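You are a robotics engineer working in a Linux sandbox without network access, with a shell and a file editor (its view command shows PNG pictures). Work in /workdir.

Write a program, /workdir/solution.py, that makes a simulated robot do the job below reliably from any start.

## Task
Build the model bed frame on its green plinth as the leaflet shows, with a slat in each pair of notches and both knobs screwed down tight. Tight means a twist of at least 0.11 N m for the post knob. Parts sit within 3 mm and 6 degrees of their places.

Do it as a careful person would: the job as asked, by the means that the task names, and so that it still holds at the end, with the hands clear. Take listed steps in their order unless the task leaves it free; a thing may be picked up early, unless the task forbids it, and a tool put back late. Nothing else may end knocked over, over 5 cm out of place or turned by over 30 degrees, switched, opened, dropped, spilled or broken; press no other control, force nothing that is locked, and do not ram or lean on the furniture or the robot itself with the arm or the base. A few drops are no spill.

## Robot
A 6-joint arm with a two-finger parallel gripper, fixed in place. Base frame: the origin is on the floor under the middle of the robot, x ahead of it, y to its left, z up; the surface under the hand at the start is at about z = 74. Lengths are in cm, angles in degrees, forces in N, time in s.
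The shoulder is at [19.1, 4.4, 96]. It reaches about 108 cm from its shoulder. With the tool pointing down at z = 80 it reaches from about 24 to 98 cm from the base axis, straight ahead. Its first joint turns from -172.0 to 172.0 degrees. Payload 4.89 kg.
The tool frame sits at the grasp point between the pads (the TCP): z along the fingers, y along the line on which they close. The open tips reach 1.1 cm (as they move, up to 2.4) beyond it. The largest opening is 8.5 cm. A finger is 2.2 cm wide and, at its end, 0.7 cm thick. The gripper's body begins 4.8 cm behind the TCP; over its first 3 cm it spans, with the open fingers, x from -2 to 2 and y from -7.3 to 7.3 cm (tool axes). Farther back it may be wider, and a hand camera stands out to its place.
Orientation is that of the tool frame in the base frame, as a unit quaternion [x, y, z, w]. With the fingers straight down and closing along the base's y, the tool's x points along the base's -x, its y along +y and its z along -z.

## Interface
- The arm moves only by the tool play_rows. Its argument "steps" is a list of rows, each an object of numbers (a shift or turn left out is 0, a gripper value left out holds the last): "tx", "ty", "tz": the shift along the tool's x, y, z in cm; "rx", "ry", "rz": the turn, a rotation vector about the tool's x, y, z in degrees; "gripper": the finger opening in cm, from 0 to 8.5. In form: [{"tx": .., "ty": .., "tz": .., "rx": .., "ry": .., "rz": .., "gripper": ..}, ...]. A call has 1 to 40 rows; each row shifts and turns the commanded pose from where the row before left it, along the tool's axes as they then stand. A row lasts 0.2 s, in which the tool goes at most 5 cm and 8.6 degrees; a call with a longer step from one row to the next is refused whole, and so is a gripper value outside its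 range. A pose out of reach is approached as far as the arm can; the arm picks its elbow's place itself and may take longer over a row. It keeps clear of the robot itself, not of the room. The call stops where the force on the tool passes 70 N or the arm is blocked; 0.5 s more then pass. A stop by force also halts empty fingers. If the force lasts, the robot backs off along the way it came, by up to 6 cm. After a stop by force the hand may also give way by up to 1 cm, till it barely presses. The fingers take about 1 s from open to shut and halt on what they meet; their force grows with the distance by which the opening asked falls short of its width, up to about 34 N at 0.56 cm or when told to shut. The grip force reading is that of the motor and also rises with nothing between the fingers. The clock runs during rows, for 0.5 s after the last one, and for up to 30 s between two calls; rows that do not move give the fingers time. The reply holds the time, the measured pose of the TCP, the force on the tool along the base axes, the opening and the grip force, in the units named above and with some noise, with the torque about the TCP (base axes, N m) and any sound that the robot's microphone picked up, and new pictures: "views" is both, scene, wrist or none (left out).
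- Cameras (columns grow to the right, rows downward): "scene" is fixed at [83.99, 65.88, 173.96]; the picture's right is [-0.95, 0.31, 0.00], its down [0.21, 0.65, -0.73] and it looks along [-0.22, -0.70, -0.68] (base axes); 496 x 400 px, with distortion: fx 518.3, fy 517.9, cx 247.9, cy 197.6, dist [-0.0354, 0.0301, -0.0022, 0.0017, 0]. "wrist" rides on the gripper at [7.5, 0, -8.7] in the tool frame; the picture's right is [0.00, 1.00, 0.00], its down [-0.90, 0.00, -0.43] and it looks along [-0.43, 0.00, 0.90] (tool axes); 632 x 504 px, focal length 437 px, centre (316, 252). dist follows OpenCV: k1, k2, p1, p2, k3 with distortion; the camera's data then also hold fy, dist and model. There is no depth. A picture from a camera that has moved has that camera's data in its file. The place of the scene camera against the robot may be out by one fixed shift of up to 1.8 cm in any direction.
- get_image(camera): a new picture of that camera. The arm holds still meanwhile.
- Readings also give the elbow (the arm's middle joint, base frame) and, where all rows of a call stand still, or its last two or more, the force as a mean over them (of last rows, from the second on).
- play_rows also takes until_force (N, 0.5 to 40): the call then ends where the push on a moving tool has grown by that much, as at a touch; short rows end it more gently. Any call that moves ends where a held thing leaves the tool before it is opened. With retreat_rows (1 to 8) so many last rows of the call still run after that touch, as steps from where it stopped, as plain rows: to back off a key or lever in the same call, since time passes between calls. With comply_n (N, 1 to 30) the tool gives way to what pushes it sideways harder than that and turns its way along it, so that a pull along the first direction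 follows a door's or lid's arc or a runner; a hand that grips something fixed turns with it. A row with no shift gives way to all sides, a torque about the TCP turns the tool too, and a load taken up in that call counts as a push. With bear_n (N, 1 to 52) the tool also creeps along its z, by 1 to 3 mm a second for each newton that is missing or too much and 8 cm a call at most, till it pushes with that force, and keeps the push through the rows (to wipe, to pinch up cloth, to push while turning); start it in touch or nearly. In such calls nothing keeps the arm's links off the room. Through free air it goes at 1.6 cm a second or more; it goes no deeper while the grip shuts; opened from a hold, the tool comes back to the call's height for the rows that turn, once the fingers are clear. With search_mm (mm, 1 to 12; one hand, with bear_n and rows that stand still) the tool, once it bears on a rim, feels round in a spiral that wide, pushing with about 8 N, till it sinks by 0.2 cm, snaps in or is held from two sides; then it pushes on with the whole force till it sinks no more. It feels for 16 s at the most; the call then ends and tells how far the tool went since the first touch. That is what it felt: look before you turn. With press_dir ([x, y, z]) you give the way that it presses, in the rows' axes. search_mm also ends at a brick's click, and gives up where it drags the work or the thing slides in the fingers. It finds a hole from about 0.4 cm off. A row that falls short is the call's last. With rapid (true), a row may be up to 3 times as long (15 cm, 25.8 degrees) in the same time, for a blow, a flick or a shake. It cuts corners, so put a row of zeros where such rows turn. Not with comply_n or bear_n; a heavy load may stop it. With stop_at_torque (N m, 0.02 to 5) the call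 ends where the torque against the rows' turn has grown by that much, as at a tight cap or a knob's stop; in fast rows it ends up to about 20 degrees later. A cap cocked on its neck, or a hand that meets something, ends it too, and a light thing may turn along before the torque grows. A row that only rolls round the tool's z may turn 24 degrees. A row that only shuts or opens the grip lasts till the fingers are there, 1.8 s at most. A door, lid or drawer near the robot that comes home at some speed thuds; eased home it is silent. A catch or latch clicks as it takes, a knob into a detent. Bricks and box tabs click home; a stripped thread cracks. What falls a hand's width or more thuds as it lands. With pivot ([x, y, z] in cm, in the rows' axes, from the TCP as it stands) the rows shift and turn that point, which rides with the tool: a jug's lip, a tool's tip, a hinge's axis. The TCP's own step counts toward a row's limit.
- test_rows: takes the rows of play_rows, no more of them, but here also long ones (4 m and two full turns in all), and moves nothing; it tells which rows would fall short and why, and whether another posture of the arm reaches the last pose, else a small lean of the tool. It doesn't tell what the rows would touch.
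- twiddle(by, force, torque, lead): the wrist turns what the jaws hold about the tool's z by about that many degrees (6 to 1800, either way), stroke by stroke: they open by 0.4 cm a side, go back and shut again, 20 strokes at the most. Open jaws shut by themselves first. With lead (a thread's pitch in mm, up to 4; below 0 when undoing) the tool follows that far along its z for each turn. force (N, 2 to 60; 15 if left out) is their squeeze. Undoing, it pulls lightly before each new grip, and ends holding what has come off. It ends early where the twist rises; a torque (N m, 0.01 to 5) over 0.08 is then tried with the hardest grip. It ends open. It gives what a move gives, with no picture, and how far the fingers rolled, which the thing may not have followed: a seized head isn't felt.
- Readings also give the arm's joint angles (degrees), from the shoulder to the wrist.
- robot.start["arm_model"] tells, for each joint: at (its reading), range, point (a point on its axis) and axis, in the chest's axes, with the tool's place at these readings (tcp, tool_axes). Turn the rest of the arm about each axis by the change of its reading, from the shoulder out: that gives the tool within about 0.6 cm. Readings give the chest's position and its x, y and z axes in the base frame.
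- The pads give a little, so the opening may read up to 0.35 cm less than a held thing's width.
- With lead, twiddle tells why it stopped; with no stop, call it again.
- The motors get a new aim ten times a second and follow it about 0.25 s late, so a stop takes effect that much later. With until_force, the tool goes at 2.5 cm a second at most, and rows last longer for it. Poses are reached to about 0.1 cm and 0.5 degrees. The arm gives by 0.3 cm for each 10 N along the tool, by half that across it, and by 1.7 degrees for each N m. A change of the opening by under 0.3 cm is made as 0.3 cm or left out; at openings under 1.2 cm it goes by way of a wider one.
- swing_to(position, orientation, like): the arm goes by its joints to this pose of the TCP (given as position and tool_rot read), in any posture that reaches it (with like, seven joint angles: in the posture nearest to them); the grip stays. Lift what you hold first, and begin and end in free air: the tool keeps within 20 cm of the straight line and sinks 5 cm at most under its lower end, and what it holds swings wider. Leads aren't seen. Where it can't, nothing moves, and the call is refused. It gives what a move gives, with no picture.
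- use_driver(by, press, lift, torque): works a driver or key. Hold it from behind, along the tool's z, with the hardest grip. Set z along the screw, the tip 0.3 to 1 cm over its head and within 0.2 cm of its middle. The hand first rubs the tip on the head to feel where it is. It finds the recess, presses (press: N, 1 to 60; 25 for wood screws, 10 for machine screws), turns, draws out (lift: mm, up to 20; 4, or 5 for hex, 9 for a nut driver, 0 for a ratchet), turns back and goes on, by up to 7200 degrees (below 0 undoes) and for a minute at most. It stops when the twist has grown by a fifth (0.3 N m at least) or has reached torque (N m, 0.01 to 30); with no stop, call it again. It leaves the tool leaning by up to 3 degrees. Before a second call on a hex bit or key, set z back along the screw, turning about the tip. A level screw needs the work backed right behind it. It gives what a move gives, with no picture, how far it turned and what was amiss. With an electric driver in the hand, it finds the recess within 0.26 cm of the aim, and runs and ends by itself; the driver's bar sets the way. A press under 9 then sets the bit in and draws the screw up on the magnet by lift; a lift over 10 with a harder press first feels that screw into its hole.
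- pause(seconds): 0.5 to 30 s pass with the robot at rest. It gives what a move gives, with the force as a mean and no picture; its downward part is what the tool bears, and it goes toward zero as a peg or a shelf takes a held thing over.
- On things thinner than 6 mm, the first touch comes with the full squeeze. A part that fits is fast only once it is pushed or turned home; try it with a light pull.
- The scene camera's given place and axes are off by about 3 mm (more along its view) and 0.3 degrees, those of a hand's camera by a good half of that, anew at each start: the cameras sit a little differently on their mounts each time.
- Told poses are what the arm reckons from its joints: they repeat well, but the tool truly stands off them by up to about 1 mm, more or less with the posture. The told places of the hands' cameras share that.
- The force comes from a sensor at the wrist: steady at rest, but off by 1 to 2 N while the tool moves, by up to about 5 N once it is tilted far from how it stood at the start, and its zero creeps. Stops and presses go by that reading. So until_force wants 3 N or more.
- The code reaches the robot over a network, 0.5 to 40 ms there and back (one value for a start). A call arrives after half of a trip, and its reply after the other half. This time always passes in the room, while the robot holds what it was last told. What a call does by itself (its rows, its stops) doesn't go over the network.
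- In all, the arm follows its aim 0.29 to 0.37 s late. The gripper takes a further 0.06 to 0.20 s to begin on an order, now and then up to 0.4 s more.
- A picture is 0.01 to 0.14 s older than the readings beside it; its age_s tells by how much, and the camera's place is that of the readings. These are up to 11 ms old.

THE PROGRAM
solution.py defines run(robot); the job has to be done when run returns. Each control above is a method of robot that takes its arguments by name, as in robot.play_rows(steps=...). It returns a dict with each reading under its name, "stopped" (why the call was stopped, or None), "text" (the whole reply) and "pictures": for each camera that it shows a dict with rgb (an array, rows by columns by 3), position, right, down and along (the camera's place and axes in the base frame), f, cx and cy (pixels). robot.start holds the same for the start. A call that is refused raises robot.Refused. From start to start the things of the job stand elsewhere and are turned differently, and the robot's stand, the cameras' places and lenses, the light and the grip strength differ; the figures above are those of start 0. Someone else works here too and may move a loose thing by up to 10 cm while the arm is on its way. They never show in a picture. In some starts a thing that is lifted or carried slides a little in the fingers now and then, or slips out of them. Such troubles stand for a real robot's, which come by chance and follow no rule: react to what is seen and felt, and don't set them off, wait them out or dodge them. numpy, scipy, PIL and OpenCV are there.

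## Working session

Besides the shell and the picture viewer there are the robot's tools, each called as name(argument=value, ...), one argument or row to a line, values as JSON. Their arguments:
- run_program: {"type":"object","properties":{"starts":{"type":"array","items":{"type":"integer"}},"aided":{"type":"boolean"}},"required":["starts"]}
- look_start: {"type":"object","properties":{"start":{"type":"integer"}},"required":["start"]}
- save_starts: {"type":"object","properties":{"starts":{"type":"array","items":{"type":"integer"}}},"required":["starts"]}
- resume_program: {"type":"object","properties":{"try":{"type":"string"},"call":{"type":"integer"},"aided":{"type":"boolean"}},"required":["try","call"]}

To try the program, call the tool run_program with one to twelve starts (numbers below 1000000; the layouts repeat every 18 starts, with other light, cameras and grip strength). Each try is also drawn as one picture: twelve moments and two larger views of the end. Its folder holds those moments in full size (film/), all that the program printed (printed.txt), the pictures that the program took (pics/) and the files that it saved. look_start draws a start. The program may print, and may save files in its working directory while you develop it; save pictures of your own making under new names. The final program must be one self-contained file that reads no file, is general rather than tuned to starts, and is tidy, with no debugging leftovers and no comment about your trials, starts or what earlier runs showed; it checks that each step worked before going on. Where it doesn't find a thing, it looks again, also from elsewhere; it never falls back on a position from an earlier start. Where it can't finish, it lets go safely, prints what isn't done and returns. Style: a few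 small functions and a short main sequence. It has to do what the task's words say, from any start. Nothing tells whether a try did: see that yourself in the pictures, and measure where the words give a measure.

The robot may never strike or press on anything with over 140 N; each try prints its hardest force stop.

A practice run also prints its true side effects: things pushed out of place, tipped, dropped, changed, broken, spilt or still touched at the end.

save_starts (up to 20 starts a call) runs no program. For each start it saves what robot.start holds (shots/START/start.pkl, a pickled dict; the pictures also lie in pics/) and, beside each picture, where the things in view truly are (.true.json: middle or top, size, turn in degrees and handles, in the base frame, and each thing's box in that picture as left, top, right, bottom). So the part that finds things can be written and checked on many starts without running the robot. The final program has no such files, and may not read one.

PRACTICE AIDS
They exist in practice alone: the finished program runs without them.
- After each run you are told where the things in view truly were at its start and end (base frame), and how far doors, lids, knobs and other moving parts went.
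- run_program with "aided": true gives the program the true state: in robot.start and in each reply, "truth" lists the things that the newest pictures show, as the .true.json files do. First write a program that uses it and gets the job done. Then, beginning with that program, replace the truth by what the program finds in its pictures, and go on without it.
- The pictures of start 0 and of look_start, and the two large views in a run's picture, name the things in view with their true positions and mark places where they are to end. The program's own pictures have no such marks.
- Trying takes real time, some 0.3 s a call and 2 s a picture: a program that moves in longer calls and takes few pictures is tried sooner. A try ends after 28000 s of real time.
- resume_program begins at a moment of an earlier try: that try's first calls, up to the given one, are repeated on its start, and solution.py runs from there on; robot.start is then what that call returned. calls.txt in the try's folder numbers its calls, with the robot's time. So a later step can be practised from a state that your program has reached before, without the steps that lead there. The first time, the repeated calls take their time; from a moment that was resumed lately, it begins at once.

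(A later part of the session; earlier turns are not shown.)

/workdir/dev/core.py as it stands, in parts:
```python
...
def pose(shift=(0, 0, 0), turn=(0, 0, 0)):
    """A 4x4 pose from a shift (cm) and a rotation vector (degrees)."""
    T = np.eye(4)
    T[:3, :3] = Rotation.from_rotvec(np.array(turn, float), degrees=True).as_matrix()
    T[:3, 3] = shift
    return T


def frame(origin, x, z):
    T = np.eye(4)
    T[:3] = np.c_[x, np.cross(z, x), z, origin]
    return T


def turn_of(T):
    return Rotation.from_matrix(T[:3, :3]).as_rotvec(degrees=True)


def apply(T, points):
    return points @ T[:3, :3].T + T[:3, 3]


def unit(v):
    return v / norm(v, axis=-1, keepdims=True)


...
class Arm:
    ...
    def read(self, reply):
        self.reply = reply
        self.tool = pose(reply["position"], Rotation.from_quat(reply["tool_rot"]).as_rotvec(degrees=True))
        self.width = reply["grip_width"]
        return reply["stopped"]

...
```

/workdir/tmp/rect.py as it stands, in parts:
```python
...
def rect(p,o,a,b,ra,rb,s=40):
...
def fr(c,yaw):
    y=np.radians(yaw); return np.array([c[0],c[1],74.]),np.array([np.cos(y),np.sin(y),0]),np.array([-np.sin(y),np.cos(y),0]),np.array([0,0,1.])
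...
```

```bash
cd /workdir; mkdir -p data; for i in $(seq 0 17); do d=$(ls -d runs/0{09,10,11}_start$i 2>/dev/null); cp $d/pics.pkl data/survey$i.pkl; done
cat > dev/geo.py <<'E'
import sys,pickle; sys.path.insert(0,'/workdir/dev')
from core import *
D=dict(sx=12.5,sy=8,sw=1.1,sz=0.8,pt=1.8,pl=15,pw=10.8,
 post=1.0,py=8,hp=12.6,fp=7.2,pan=.4,pz0=3.0,pz1=6.4,tz0=10.6,tz1=12.0,fz1=6.8,stud=.3,sp=.45,spt=.3,
 bi=.5,bo=.75,bz0=2.9,bz1=3.15,bz2=4.8,by=2.4,ci=.7,co=.95,cz0=2.9,cz1=3.15,cz2=4.4,cy=2.0,
 rl=11.4,rt=.4,rh=3.0,ll=10.0,ly=1.3,lz0=0,lz1=1.2,lz2=1.8,nw=.9,np=3.4,
 sl=7.5,swd=.8,sh=.9,bl=12,bw=.6,bh=1.6)
def B(x0,x1,y0,y1,z0,z1): return [[min(x0,x1),min(y0,y1),z0],[max(x0,x1),max(y0,y1),z1]]
def model(kind,D):
    class d: pass
    d.__dict__; d=type('d',(),D)
    if kind=='plinth':
        b=[B(-d.pl,d.pl,-d.pw,d.pw,0,d.sz),B(-d.sx+d.sw,d.sx-d.sw,-d.pw,d.pw,d.sz,d.pt)]
        for s in (-1,1):
            b+=[B(s*(d.sx+d.sw),s*d.pl,-d.pw,d.pw,d.sz,d.pt),B(s*(d.sx-d.sw),s*(d.sx+d.sw),-d.sy+d.sw,d.sy-d.sw,d.sz,d.pt)]
            for t in (-1,1): b+=[B(s*(d.sx-d.sw),s*(d.sx+d.sw),t*(d.sy+d.sw),t*d.pw,d.sz,d.pt)]
    elif kind in('head','foot'):
        h=kind=='head'; i=d.py-d.post
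        b=[B(-i,i,-d.pan,d.pan,d.pz0,d.pz1 if h else d.fz1),B(-d.ci,d.ci,d.pan,d.cy,d.cz0,d.cz1)]
        for s in (-1,1):
            c=s*d.py
            b+=[B(c-d.post,c+d.post,-d.post,d.post,0,d.hp if h else d.fp),B(c-d.bi,c+d.bi,d.post,d.by,d.bz0,d.bz1),B(s*d.ci,s*d.co,d.pan,d.cy,d.cz0,d.cz2)]
            b+=[B(c+t*d.bi,c+t*d.bo,d.post,d.by,d.bz0,d.bz2) for t in(-1,1)]
        if h:
            b+=[B(-i,i,-d.pan,d.pan,d.tz0,d.tz1)]+[B(k*2.4-d.sp,k*2.4+d.sp,-d.spt,d.spt,d.pz1,d.tz0) for k in range(-2,3)]
    elif kind=='rail':
        b=[B(-d.rl,d.rl,-d.rt,d.rt,0,d.rh),B(-d.ll,d.ll,d.rt,d.ly,d.lz0,d.lz1)]
        e=[-d.ll]+[(k-2.5)*d.np+s*d.nw for k in range(6) for s in(-1,1)]+[d.ll]
        b+=[B(e[2*k],e[2*k+1],d.rt,d.ly,d.lz1,d.lz2) for k in range(7)]
    elif kind=='slat': b=[B(-d.sl,d.sl,-d.swd,d.swd,0,d.sh)]
    elif kind=='beam': b=[B(-d.bl,d.bl,-d.bw,d.bw,0,d.bh)]
    return np.array(b,float)
def truth_pose(t):
    k={'model plinth':'plinth','model headboard':'head','model footboard':'foot','side rail':'rail','center beam':'beam','bed slat':'slat','post knob':'knob','bed frame leaflet':'leaflet'}[t['name']]
    y=t['yaw']+{'head':-90,'foot':-90,'slat':90}.get(k,0)
    return k,pose([*t['centre'][:2],74],y*Z)@pose([0,-{'head':.7,'foot':.7,'rail':.45}.get(k,0),0])
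def inside(boxes,P): return ((P[:,None]>boxes[:,0])&(P[:,None]<boxes[:,1])).all(2).any(1)
def samples(boxes,sp=.4):
    out=[]
    for k,(lo,hi) in enumerate(boxes):
        for a in range(3):
            n=max(1,int((hi-lo)[a]/sp))
            for c in itertools.product((0,1),repeat=2):
                for s in (np.arange(n)+.5)/n:
                    out.append([k,a,*np.roll([s,*c],a)])
    S=np.array(out); k=S[:,0].astype(int); a=S[:,1].astype(int); F=S[:,2:]
    P=boxes[k,0]+F*(boxes[k,1]-boxes[k,0])
    E=np.eye(3); cnt=sum(inside(boxes,P+.02*(i*E[(a+1)%3]+j*E[(a+2)%3])) *1 for i in(-1,1) for j in(-1,1))
    ok=cnt%2==1
    return k[ok],a[ok],F[ok],cnt[ok]
def hidden(boxes,eye,P):
    d=(eye-P)[:,None]; d=np.where(abs(d)<1e-9,1e-9,d)
    a,b=(boxes[:,0]+.02-P[:,None])/d,(boxes[:,1]-.02-P[:,None])/d
    return (np.maximum(np.minimum(a,b).max(2),0)<np.minimum(np.maximum(a,b).min(2),1)).any(1)
def fingers(w):
    return np.array([B(-1.4,1.4,s*(w/2-.2),s*(w/2+1.6),-4,1.4) for s in(-1,1)]+[B(-2.2,2.2,s*(w/2-.6),s*8,-8,-2.2) for s in(-1,1)])
def project(C,f,c,P):
    Q=(P-C[:3,3])@C[:3,:3]; return c+f*Q[:,:2]/Q[:,2:]
def load(i):
    return pickle.load(open(f'/workdir/data/survey{i}.pkl','rb'))
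def p11():
    P=pickle.load(open('/workdir/tmp/p11.pkl','rb'))
    return [dict(tag=t,pic=o['pictures']['wrist'],tool=pose(a['position'],Rotation.from_quat(a['tool_rot']).as_rotvec(degrees=True)),width=8.5,truth=o['truth']) for t,a,o in P]
def told(v): p=v['pic']; return frame(p['position'],p['right'],p['along'])
def peaks(img,uv,n,reach):
    s=np.arange(-reach-1,reach+1.01,.5); t=np.stack([-n[:,1],n[:,0]],1)
    pr=0
    for o in(-1.5,0,1.5):
        m=(uv[:,None]+s[None,:,None]*n[:,None]+o*t[:,None]).astype(np.float32)
        pr=pr+cv2.remap(img,m[...,0],m[...,1],cv2.INTER_CUBIC)/3
    g=norm(pr[:,2:]-pr[:,:-2],axis=2); s=s[1:-1]
    pk=(g[:,1:-1]>g[:,2:])&(g[:,1:-1]>=g[:,:-2])
    sc=np.where(pk,g[:,1:-1]*np.exp(-.5*(s[1:-1]/(reach*.7))**2),0); j=sc.argmax(1)+1; r=np.arange(len(j))
    a,b,c=g[r,j-1],g[r,j],g[r,j+1]
    return s[j]+.25*(a-c)/np.minimum(a-2*b+c,-1e-6), b*(sc.max(1)>0)
def bundle(V,parts,free,D,reaches=(7,5,3,2,1.5),mount=None,fitmount=True,pervw=0):
    D=dict(D); M=np.eye(4) if mount is None else mount
    imgs=[cv2.GaussianBlur(v['pic']['rgb'].astype(np.float32),(0,0),.7) for v in V]
    c=np.array([316,252.])-CC
    for reach in reaches:
        mods={k:model(k,D) for k,_,_ in parts}; sam={k:samples(b) for k,b in mods.items()}
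        obs=[]
        for vi,v in enumerate(V):
            C=told(v)@M
            for pi,(k,T,views) in enumerate(parts):
                if views is not None and vi not in views: continue
                kk,a,F,cnt=sam[k]; b=mods[k]; P=apply(T,b[kk,0]+F*(b[kk,1]-b[kk,0]))
                uv=project(C,437.2,c,P); ok=(uv>8).all(1)&(uv<[624,496]).all(1)&(cnt==1)&((P-C[:3,3])@C[:3,2]>1)
                if ok.sum()<10: continue
                for bb,TT in [(mods[k2],T2) for k2,T2,_ in parts]+[(fingers(v['width']),v['tool'])]:
                    if ok.any(): ok[ok]&=~hidden(bb,apply(inv(TT),C[:3,3]),apply(inv(TT),P[ok]))
                if ok.sum()<10: continue
                t=project(C,437.2,c,P[ok]+.1*T[:3,:3].T[a[ok]])-uv[ok]; L=norm(t,axis=1); n=np.stack([-t[:,1],t[:,0]],1)/L[:,None]
                off,st=peaks(imgs[vi],uv[ok],n,reach); w=np.minimum(st/15,1)*(st>3)*np.minimum(L/1.0,1)
                obs.append((vi,pi,kk[ok],F[ok],n,uv[ok]+off[:,None]*n,w))
        def unpack(x):
            D2=dict(D); D2.update({k:D[k]+x[i] for i,k in enumerate(free)}); x=x[len(free):]
            M2=M@pose(x[:3],x[3:6]); x=x[6:]
            Ts=[T@pose([*x[3*i:3*i+2],0],x[3*i+2]*Z) for i,(k,T,_) in enumerate(parts)]; x=x[3*len(parts):]
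            return D2,M2,Ts,x.reshape(-1,3)
        def res(x,split=False):
            D2,M2,Ts,sh=unpack(x); mm={k:model(k,D2) for k in mods}; r=[]
            for vi,pi,kk,F,n,tg,w in obs:
                b=mm[parts[pi][0]]; P=apply(Ts[pi],b[kk,0]+F*(b[kk,1]-b[kk,0]))
                r.append(w*((project(told(V[vi])@M2,437.2,c,P+(sh[vi] if pervw else 0))-tg)*n).sum(1))
            if split: return r
            return np.concatenate(r+[x[:len(free)]*1,x[len(free):len(free)+6]*(.3 if fitmount else 1e3),x[len(free)+6:]*1e-3,sh.ravel()*pervw])
        x=np.zeros(len(free)+6+3*len(parts)+3*len(V)*(pervw>0))
        r0=res(x); J=np.stack([(res(e*1e-3)-r0)/1e-3 for e in np.eye(len(x))],1); nr=sum(len(o[-1]) for o in obs)
        for it in range(10):
            r=r0+J@x; W=1/(1+(r/(reach*.3))**2); W[nr:]=1; x=-np.linalg.solve(J.T@(J*W[:,None]),J.T@(W*r0))
        rr=res(x,True); D,M,Ts,sh=unpack(x); parts=[(k,T,vw) for (k,_,vw),T in zip(parts,Ts)]
    return D,M,parts,obs,rr,sh
CC=0.
def draw(v,parts,D,M,scale=2,sh=0):
    im=cv2.resize(v['pic']['rgb'][...,::-1],None,fx=scale,fy=scale,interpolation=cv2.INTER_CUBIC); C=told(v)@M
    for k,T,_ in parts:
        b=model(k,D); kk,a,F,cnt=samples(b,.15); P=apply(T,b[kk,0]+F*(b[kk,1]-b[kk,0]))
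        ok=~hidden(b,apply(inv(T),C[:3,3]),apply(inv(T),P))&~hidden(fingers(v['width']),apply(inv(v['tool']),C[:3,3]),apply(inv(v['tool']),P))
        for u in (project(C,437.2,np.array([316,252.])-CC,P[ok]+sh)+.5)*scale-.5:
            if 0<=u[0]<im.shape[1]-1 and 0<=u[1]<im.shape[0]-1: im[int(round(u[1])),int(round(u[0]))]=(0,255,0)
    return im
E
cat > tmp/g1.py <<'E'
import sys; sys.path.insert(0,'/workdir/dev')
from geo import *
np.set_printoptions(precision=3,suppress=True,linewidth=160)
for i in range(0,18,2):
    V=load(i)[5:]
    parts=[(*truth_pose(t),None) for t in V[0]['truth'] if 'plinth' in t['name']]
    D2,M,p,obs,rr,sh=bundle(V,parts,['sx','sy','sw','sz','pw'],D)
    Mt=inv(V[0]['tool'])@told(V[0])@M; e=inv(parts[0][1])@p[0][1]
    print(i,Mt[:3,3],turn_of(Mt),'|',e[:2,3],turn_of(e)[2].round(2),'|',np.array([D2[k] for k in ['sx','sy','sw','sz','pw']]),np.median(abs(np.concatenate(rr))).round(2))
E
time python3 tmp/g1.py
```

```text
0 [ 7.521  0.227 -8.823] [-19.793 -20.092  88.762] | [-0.016 -0.149] -0.78 | [12.499  8.003  1.066  0.8   10.798] 0.1
2 [ 7.584  0.572 -8.792] [-19.291 -21.306  93.212] | [-0.13   0.032] -4.81 | [12.507  8.002  1.062  0.8   10.797] 0.1
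4 [ 7.253  0.975 -8.581] [-18.929 -21.806  97.21 ] | [-0.031  0.043] -8.58 | [12.503  8.005  1.065  0.8   10.8  ] 0.1
6 [ 7.552 -1.272 -8.884] [-21.274 -17.831  80.436] | [-0.286  0.022] 8.29 | [12.498  8.     1.064  0.8   10.794] 0.19
8 [ 7.524  0.436 -8.873] [-19.171 -21.166  93.24 ] | [0.089 0.054] -5.4 | [12.497  7.994  1.067  0.8   10.793] 0.1
10 [ 7.249 -0.084 -8.891] [-20.375 -19.39   86.707] | [-0.164  0.192] 1.73 | [12.501  7.998  1.069  0.8   10.798] 0.11
12 [ 7.412 -0.08  -8.977] [-19.901 -20.124  89.49 ] | [-0.037 -0.044] -0.82 | [12.509  8.003  1.059  0.8   10.801] 0.11
14 [ 7.785 -1.28  -9.222] [-21.064 -18.112  79.462] | [-0.108  0.131] 8.64 | [12.505  8.003  1.062  0.8   10.8  ] 0.09
16 [ 7.637  0.109 -8.95 ] [-20.229 -20.044  88.626] | [ 0.177 -0.075] -0.12 | [12.507  8.002  1.061  0.8   10.798] 0.11
real	0m5.935s
user	0m4.940s
sys	0m1.012s
```

```bash
cd /workdir; sed -i 's/x\[len(free):len(free)+6\]\*(.3 if fitmount else 1e3)/(lambda m:np.r_[m[:3,3]*1,turn_of(m)*3])(M2)*(1 if fitmount else 0),x[len(free):len(free)+6]*(0 if fitmount else 1e3)/' dev/geo.py; cat > tmp/g1.py <<'E'
import sys; sys.path.insert(0,'/workdir/dev')
from geo import *
np.set_printoptions(precision=3,suppress=True,linewidth=180)
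D['sw']=1.07
for i in range(0,18):
    V=load(i)
    parts=[(*truth_pose(t),None) for t in V[5]['truth'] if 'plinth' in t['name']]
    D2,M,p,obs,rr,sh=bundle(V,parts,[],D,pervw=15)
    M0=inv(V[0]['tool'])@told(V[0]); Mt=M0@M; e=inv(parts[0][1])@p[0][1]
    g=V[5]['pic']['rgb'].mean(2)
    print(i,M0[:3,3].round(2),Mt[:3,3].round(2),turn_of(M).round(2),'|',(p[0][1]-parts[0][1])[:2,3].round(2),turn_of(e)[2].round(2),'|',np.median(abs(np.concatenate(rr))).round(2),sh.std(0).round(2),sh[5:].std(0).round(2))
E
time python3 tmp/g1.py
```

```text
0 [ 7.49 -0.17 -8.76] [ 7.52 -0.19 -8.79] [-0.02  0.03 -0.07] | [-0.12 -0.1 ] -0.26 | 0.08 [0.02 0.02 0.02] [0.01 0.01 0.01]
1 [ 7.33  0.03 -8.76] [ 7.32  0.14 -8.75] [-0.03  0.04 -0.07] | [ 0.15 -0.28] 0.35 | 0.12 [0.02 0.02 0.02] [0.01 0.01 0.01]
2 [ 7.41  0.1  -8.75] [ 7.44  0.1  -8.82] [-0.08 -0.19  0.05] | [ 0.1  -0.13] 0.0 | 0.1 [0.01 0.02 0.02] [0.01 0.01 0.01]
3 [ 7.43 -0.19 -8.75] [ 7.34 -0.12 -8.55] [ 0.04  0.04 -0.01] | [-0.09  0.05] 0.09 | 0.14 [0.04 0.02 0.04] [0.01 0.01 0.02]
4 [ 7.47  0.15 -8.78] [ 7.33  0.11 -8.6 ] [0.07 0.07 0.09] | [ 0.07 -0.02] 0.36 | 0.09 [0.02 0.02 0.03] [0.01 0.01 0.02]
5 [ 7.62  0.13 -8.76] [ 7.44  0.16 -8.54] [ 0.16  0.12 -0.04] | [0.09 0.14] 0.0 | 0.09 [0.02 0.02 0.02] [0.01 0.01 0.01]
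6 [ 7.42  0.17 -8.73] [ 7.44  0.13 -8.9 ] [0.08 0.22 0.25] | [ 0.15 -0.24] -0.26 | 0.16 [0.02 0.02 0.04] [0.02 0.02 0.03]
7 [ 7.66  0.1  -8.73] [ 7.94  0.16 -9.05] [0.05 0.04 0.04] | [0.01 0.2 ] -0.27 | 0.09 [0.03 0.03 0.01] [0.01 0.01 0.01]
8 [ 7.39  0.05 -8.72] [ 7.37 -0.08 -8.86] [ 0.01 -0.09 -0.06] | [ 0.12 -0.04] -0.31 | 0.08 [0.03 0.01 0.02] [0.02 0.   0.02]
9 [ 7.55  0.16 -8.75] [ 7.51  0.13 -9.02] [-0.09  0.05  0.05] | [0.25 0.17] -0.06 | 0.11 [0.03 0.03 0.02] [0.02 0.02 0.03]
10 [ 7.63  0.07 -8.74] [ 7.54  0.29 -8.88] [-0.06  0.11  0.  ] | [-0.01  0.24] 0.02 | 0.09 [0.02 0.02 0.02] [0.01 0.   0.02]
11 [ 7.36  0.01 -8.78] [ 7.56 -0.11 -8.92] [-0.12  0.04 -0.06] | [ 0.04 -0.27] -0.0 | 0.11 [0.01 0.02 0.02] [0.01 0.   0.01]
12 [ 7.67  0.03 -8.77] [ 7.74 -0.13 -9.02] [-0.   -0.03  0.15] | [0.02 0.05] 0.16 | 0.11 [0.02 0.01 0.01] [0.01 0.02 0.02]
13 [ 7.54  0.16 -8.76] [ 7.49 -0.03 -8.52] [-0.15 -0.    0.12] | [0.   0.01] 0.01 | 0.13 [0.02 0.02 0.02] [0.   0.01 0.02]
14 [ 7.4   0.08 -8.72] [ 7.68  0.24 -9.22] [ 0.05 -0.14  0.04] | [ 0.17 -0.06] -0.49 | 0.1 [0.03 0.02 0.01] [0.02 0.02 0.01]
15 [ 7.46 -0.15 -8.76] [ 7.33 -0.04 -8.84] [ 0.01 -0.08  0.17] | [-0.16 -0.16] 0.35 | 0.09 [0.03 0.02 0.02] [0.01 0.01 0.01]
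16 [ 7.51 -0.16 -8.76] [ 7.61 -0.2  -8.97] [-0.25  0.05  0.1 ] | [-0.16 -0.08] 0.03 | 0.1 [0.02 0.02 0.02] [0.01 0.01 0.01]
17 [ 7.37  0.06 -8.73] [ 7.42  0.17 -9.02] [-0.04  0.02 -0.05] | [ 0.14 -0.13] -0.27 | 0.12 [0.02 0.02 0.02] [0.02 0.   0.01]
real	0m13.907s
user	0m23.037s
sys	0m0.684s
```

```bash
cd /workdir; cat > tmp/g2.py <<'E'
import sys; sys.path.insert(0,'/workdir/dev')
from geo import *
np.set_printoptions(precision=3,suppress=True,linewidth=180)
for i in (0,7):
    V=load(i)
    for v in V:
        M0=inv(v['tool'])@told(v); print(i,M0[:3,3],turn_of(M0))
import json
for r in ['003_start0','004_start0','009_start0']:
    print(open(f'/workdir/runs/{r}/pics/000_wrist.json').read())
print(open(f'/workdir/shots/0/pics/000_wrist.json').read())
E
python3 tmp/g2.py
```

```text
0 [ 7.488 -0.168 -8.763] [-19.986 -19.891  88.264]
0 [ 7.57  -0.176 -8.77 ] [-20.14  -19.915  88.432]
0 [ 7.628 -0.143 -8.742] [-20.082 -19.972  88.279]
0 [ 7.631 -0.092 -8.755] [-20.008 -20.015  88.319]
0 [ 7.658 -0.044 -8.737] [-19.996 -20.066  88.239]
0 [ 7.517  0.127 -8.791] [-19.947 -19.947  88.316]
0 [ 7.659 -0.04  -8.765] [-20.053 -20.018  88.319]
0 [ 7.469 -0.193 -8.772] [-20.041 -19.885  88.308]
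0 [ 7.372  0.019 -8.769] [-20.037 -19.883  88.311]
7 [ 7.657  0.105 -8.727] [-20.019 -20.057  88.339]
7 [ 7.608  0.169 -8.779] [-19.96  -20.031  88.406]
7 [ 7.525  0.211 -8.779] [-19.958 -20.071  88.306]
7 [ 7.461  0.157 -8.769] [-20.09  -20.042  88.306]
7 [ 7.415  0.152 -8.771] [-19.939 -20.087  88.319]
7 [ 7.307 -0.074 -8.781] [-19.871 -19.891  88.322]
7 [ 7.436  0.162 -8.755] [-19.979 -20.009  88.373]
7 [ 7.67   0.086 -8.768] [-20.037 -20.087  88.38 ]
7 [ 7.576 -0.194 -8.75 ] [-20.014 -19.854  88.427]
{"position": [26.44, -41.36, 117.1], "right": [-0.0005, 1.0, -0.0003], "down": [0.9022, 0.0006, 0.4313], "along": [0.4313, -0.0001, -0.9022], "f": 437.2, "cx": 316.0, "cy": 252.0, "age_s": 0.028}
{"position": [26.44, -41.36, 117.1], "right": [-0.0005, 1.0, -0.0003], "down": [0.9022, 0.0006, 0.4313], "along": [0.4313, -0.0001, -0.9022], "f": 437.2, "cx": 316.0, "cy": 252.0, "age_s": 0.028}
{"position": [26.44, -41.36, 117.1], "right": [-0.0005, 1.0, -0.0003], "down": [0.9022, 0.0006, 0.4313], "along": [0.4313, -0.0001, -0.9022], "f": 437.2, "cx": 316.0, "cy": 252.0, "age_s": 0.028}
{"position": [26.44, -41.36, 117.1], "right": [-0.0005, 1.0, -0.0003], "down": [0.9022, 0.0006, 0.4313], "along": [0.4313, -0.0001, -0.9022], "f": 437.2, "cx": 316.0, "cy": 252.0, "age_s": 0.028}
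```

```bash
cd /workdir; python3 - <<'E'
s=open('dev/geo.py').read()
s=s.replace("def told(v): p=v['pic']; return frame(p['position'],p['right'],p['along'])","""NOM=frame([7.5,0,-8.76],Y,unit(np.array([-.4313,0,.9022])))
MODE=[0]
def told(v):
    if 'C' not in v or v['m']!=MODE[0]:
        p=v['pic']; C=frame(p['position'],p['right'],p['along']); T=C@inv(NOM); T[:3,3]=v['tool'][:3,3]
        v['C']=(v['tool'] if MODE[0] else T)@NOM; v['m']=MODE[0]
    return v['C']""")
open('dev/geo.py','w').write(s)
E
cat > tmp/g1.py <<'E'
import sys; sys.path.insert(0,'/workdir/dev')
import geo
from geo import *
np.set_printoptions(precision=3,suppress=True,linewidth=180)
D['sw']=1.07
for mode,cc in ((0,0),(1,0),(0,.5)):
  MODE[0]=mode; geo.CC=cc; A=[]
  for i in range(0,18):
    V=load(i)
    parts=[(*truth_pose(t),None) for t in V[5]['truth'] if 'plinth' in t['name']]
    D2,M,p,obs,rr,sh=bundle(V,parts,[],D,pervw=15)
    e=inv(parts[0][1])@p[0][1]
    A.append(np.r_[M[:3,3],turn_of(M),(p[0][1]-parts[0][1])[:2,3],turn_of(e)[2],np.median(abs(np.concatenate(rr))),sh.std(0),sh[5:].std(0)])
  A=np.array(A); print(mode,cc); print(A.mean(0)); print(A.std(0))
  if mode==0 and cc==0: print(A[:,:9])
E
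time python3 tmp/g1.py
```

```text
0 0
[ 0.009  0.004 -0.093 -0.023  0.016  0.037 -0.    -0.031 -0.028  0.106  0.022  0.022  0.021  0.011  0.013  0.012]
[0.112 0.081 0.225 0.094 0.094 0.092 0.043 0.082 0.244 0.019 0.005 0.005 0.006 0.005 0.004 0.005]
[[-0.031 -0.034 -0.045 -0.019  0.034 -0.075  0.027 -0.059 -0.259]
 [ 0.116 -0.01   0.014 -0.018  0.034 -0.071  0.053 -0.098  0.347]
 [ 0.019 -0.027 -0.074 -0.08  -0.19   0.016 -0.017 -0.054  0.035]
 [ 0.073 -0.031  0.21   0.04   0.053 -0.01   0.063  0.172  0.099]
 [-0.053  0.035  0.227  0.073  0.071  0.084 -0.057 -0.046  0.375]
 [ 0.029  0.054  0.282  0.156  0.116 -0.033  0.007 -0.025 -0.006]
 [-0.033  0.036 -0.163  0.085  0.226  0.269 -0.003 -0.187 -0.28 ]
 [ 0.044 -0.136 -0.416  0.03   0.057  0.016 -0.058  0.033 -0.241]
 [-0.118  0.055 -0.111  0.002 -0.1   -0.052  0.007  0.035 -0.325]
 [-0.03   0.134 -0.236 -0.087  0.051  0.071  0.095  0.033 -0.083]
 [ 0.251  0.114 -0.084 -0.059  0.096  0.014 -0.019  0.078  0.004]
 [-0.131 -0.157 -0.2   -0.125  0.045 -0.083 -0.021 -0.128  0.021]
 [-0.126  0.011 -0.267 -0.01  -0.055  0.162  0.002 -0.11   0.151]
 [-0.192 -0.088  0.249 -0.154 -0.013  0.12  -0.068 -0.087  0.003]
 [ 0.16  -0.058 -0.55   0.044 -0.134  0.041  0.042 -0.002 -0.492]
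 [ 0.093  0.128 -0.004  0.009 -0.058  0.141 -0.048 -0.074  0.388]
 [-0.04  -0.02  -0.222 -0.26   0.058  0.082 -0.009  0.018  0.051]
 [ 0.128  0.073 -0.286 -0.039  0.003 -0.03   0.004 -0.052 -0.287]]
1 0
[ 0.004  0.015 -0.091  0.037  0.034  0.04   0.006 -0.027 -0.031  0.112  0.031  0.03   0.021  0.015  0.021  0.011]
[0.113 0.081 0.224 0.098 0.088 0.133 0.034 0.073 0.252 0.015 0.006 0.007 0.006 0.005 0.009 0.007]
0 0.5
[-0.016 -0.012 -0.084  0.016 -0.007  0.043  0.003 -0.029 -0.035  0.105  0.025  0.021  0.019  0.012  0.013  0.012]
[0.112 0.081 0.225 0.093 0.096 0.092 0.043 0.082 0.245 0.02  0.006 0.005 0.006 0.004 0.004 0.005]
real	0m38.512s
user	1m4.971s
sys	0m1.401s
```

```bash
cd /workdir; cat > tmp/g3.py <<'E'
import sys; sys.path.insert(0,'/workdir/dev')
import geo
from geo import *
np.set_printoptions(precision=3,suppress=True,linewidth=180)
geo.CC=.5
D['sw']=1.07
V=load(11)
parts=[(*truth_pose(t),None) for t in V[5]['truth'] if 'plinth' in t['name']]
_,M,p,obs,rr,sh=bundle(V,parts,[],D,pervw=15)
W=p11()
tr=[truth_pose(t) for t in V[5]['truth']]
get=lambda k:[T for kk,T in tr if kk==k]
VV=W[:6]+W[12:19]+V
parts=[('head',get('head')[0],None),('foot',get('foot')[0],None),('beam',get('beam')[0],None),('plinth',get('plinth')[0],None)]+[('rail',T,list(range(6))+list(range(13,22))) for T in get('rail')]+[('slat',T,None) for T in get('slat')]
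parts[0]=('head',get('head')[0],list(range(6))+list(range(13,22)))
free=[k for k in D if k not in('pl','pw','pt','sx','sy','sz','stud','lz0')]
D2,M2,p,obs,rr,sh=bundle(VV,parts,[],D,mount=M,fitmount=False,reaches=(5,3),pervw=15)
D2,M2,p,obs,rr,sh=bundle(VV,p,free,D,mount=M,fitmount=False,reaches=(5,4,3,3,2,2,1.5),pervw=15)
print({k:round(float(D2[k]),2) for k in free}); print(sh.std(0))
pickle.dump((D2,M2,p,sh),open('tmp/fit.pkl','wb'))
a=draw(VV[4],p,D2,M2,2,sh[4])[::-1,::-1][380:940,100:1000]; b=draw(VV[10],p,D2,M2,2,sh[10])[::-1,::-1][300:650,200:1100]
cv2.imwrite('tmp/a.png',np.vstack([a,b]))
E
time python3 tmp/g3.py
```

```text
{'sw': 1.06, 'post': 0.96, 'py': 8.03, 'hp': 12.47, 'fp': 7.17, 'pan': 0.37, 'pz0': 2.23, 'pz1': 6.12, 'tz0': 10.05, 'tz1': 11.76, 'fz1': 6.8, 'sp': 0.48, 'spt': 0.24, 'bi': 0.45, 'bo': 0.73, 'bz0': 2.66, 'bz1': 3.01, 'bz2': 4.56, 'by': 2.37, 'ci': 0.67, 'co': 0.9, 'cz0': 2.54, 'cz1': 2.55, 'cz2': 3.69, 'cy': 1.93, 'rl': 11.41, 'rt': 0.37, 'rh': 2.97, 'll': 9.96, 'ly': 1.28, 'lz1': 1.14, 'lz2': 1.77, 'nw': 0.86, 'np': 3.41, 'sl': 7.53, 'swd': 0.78, 'sh': 0.84, 'bl': 12.01, 'bw': 0.56, 'bh': 1.57}
[0.041 0.028 0.032]
real	0m19.231s
user	0m21.984s
sys	0m0.814s
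```

View /workdir/tmp/a.png

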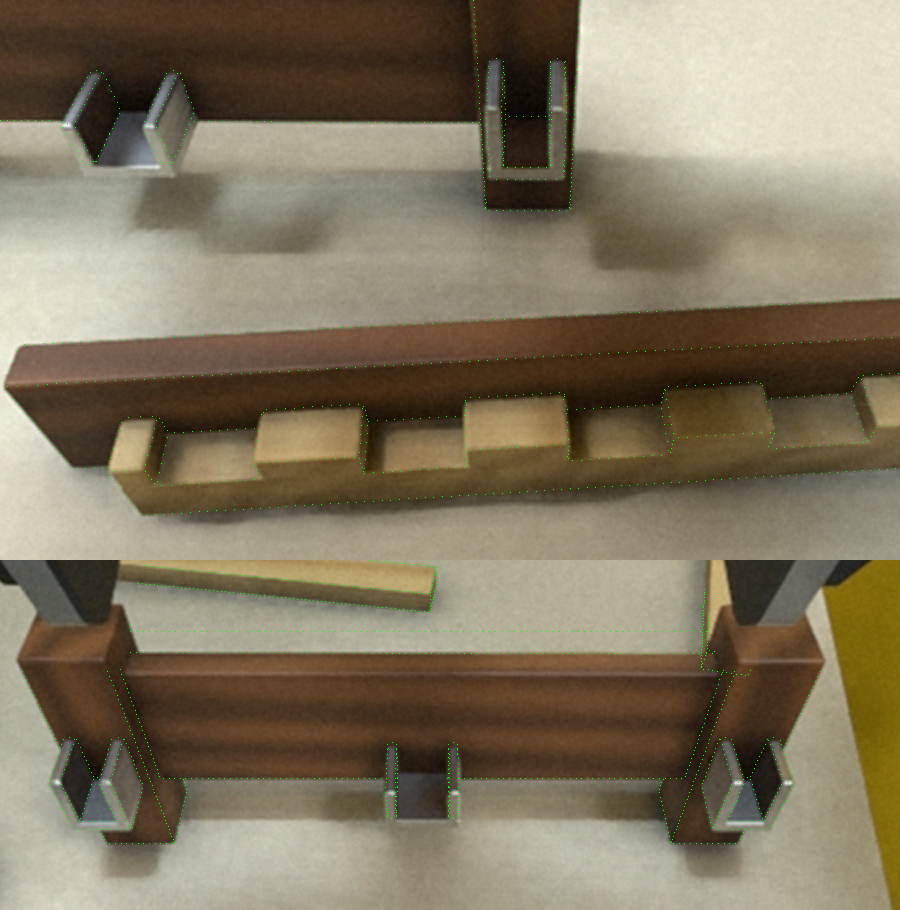

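```bash
cd /workdir; cat > tmp/g4.py <<'E'
import sys; sys.path.insert(0,'/workdir/dev'); sys.path.insert(0,'/workdir/tmp')
import geo
from geo import *
from rect import rect,fr
W=p11(); p=W[8]['pic']
a=rect(p,np.array([91.5,-6,74.]),Y,unit(np.cross(unit(np.array([91.5,-6,75.5])-p['position']),Y)),(-2,2),(-1.5,4),s=100)
print(unit(np.array([91.5,-6,75.5])-p['position']))
p=W[4]['pic']; c=np.array([91.5,-6,74.]); d=unit(c+1.5*Z-p['position']); print(d); h=unit(np.cross(Z,d))
b=rect(p,c,h,unit(np.cross(d,h)),(-2,2),(-1.5,4),s=100)
P=pickle.load(open('runs/004_start0/pics.pkl','rb'))
o,x,y,z=fr((78.8,-61.2),-129)
ims=[]
def tri(uvs):
    A=np.zeros((3,3));B=np.zeros(3)
    for i,(u,v) in uvs:
        q=P[i][1]['pictures']['wrist']; u,v=631-u,503-v
        r=unit(q['right']*(u-316)/q['f']+q['down']*(v-252)/q['f']+q['along']); M=np.eye(3)-np.outer(r,r); A+=M;B+=M@q['position']
    X=np.linalg.solve(A,B)-o; return np.round([X@x,X@y,X@z],2)
print(tri([(3,(220,287)),(4,(215,576-504))]))
print(tri([(2,(891-632,1267-1008)),(5,(897-632,942-504))]),tri([(8,(891-632,1267-1008)),(5,(897-632,942-504))]))
print(tri([(7,(1670-1264,1263-1008)),(6,(1666-1264,923-504))]))
q=P[0][1]['pictures']['wrist']
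L=35.
c=rect(q,o-9.2*y,-x*-1,y*np.sin(np.radians(L))+z*np.cos(np.radians(L)),(-23,23),(-1,34),s=550/35.)
cv2.imwrite('tmp/a.png',np.hstack([a,b,c[:550]]))
E
python3 tmp/g4.py
```

```text
[ 0.76771771  0.00708663 -0.64074901]
[ 0.75576271  0.39225018 -0.52436869]
[-15.     2.66  22.  ]
[  1.69 -25.    45.79] [-1.26 -5.37  8.11]
[18.27 -5.76  7.34]
```

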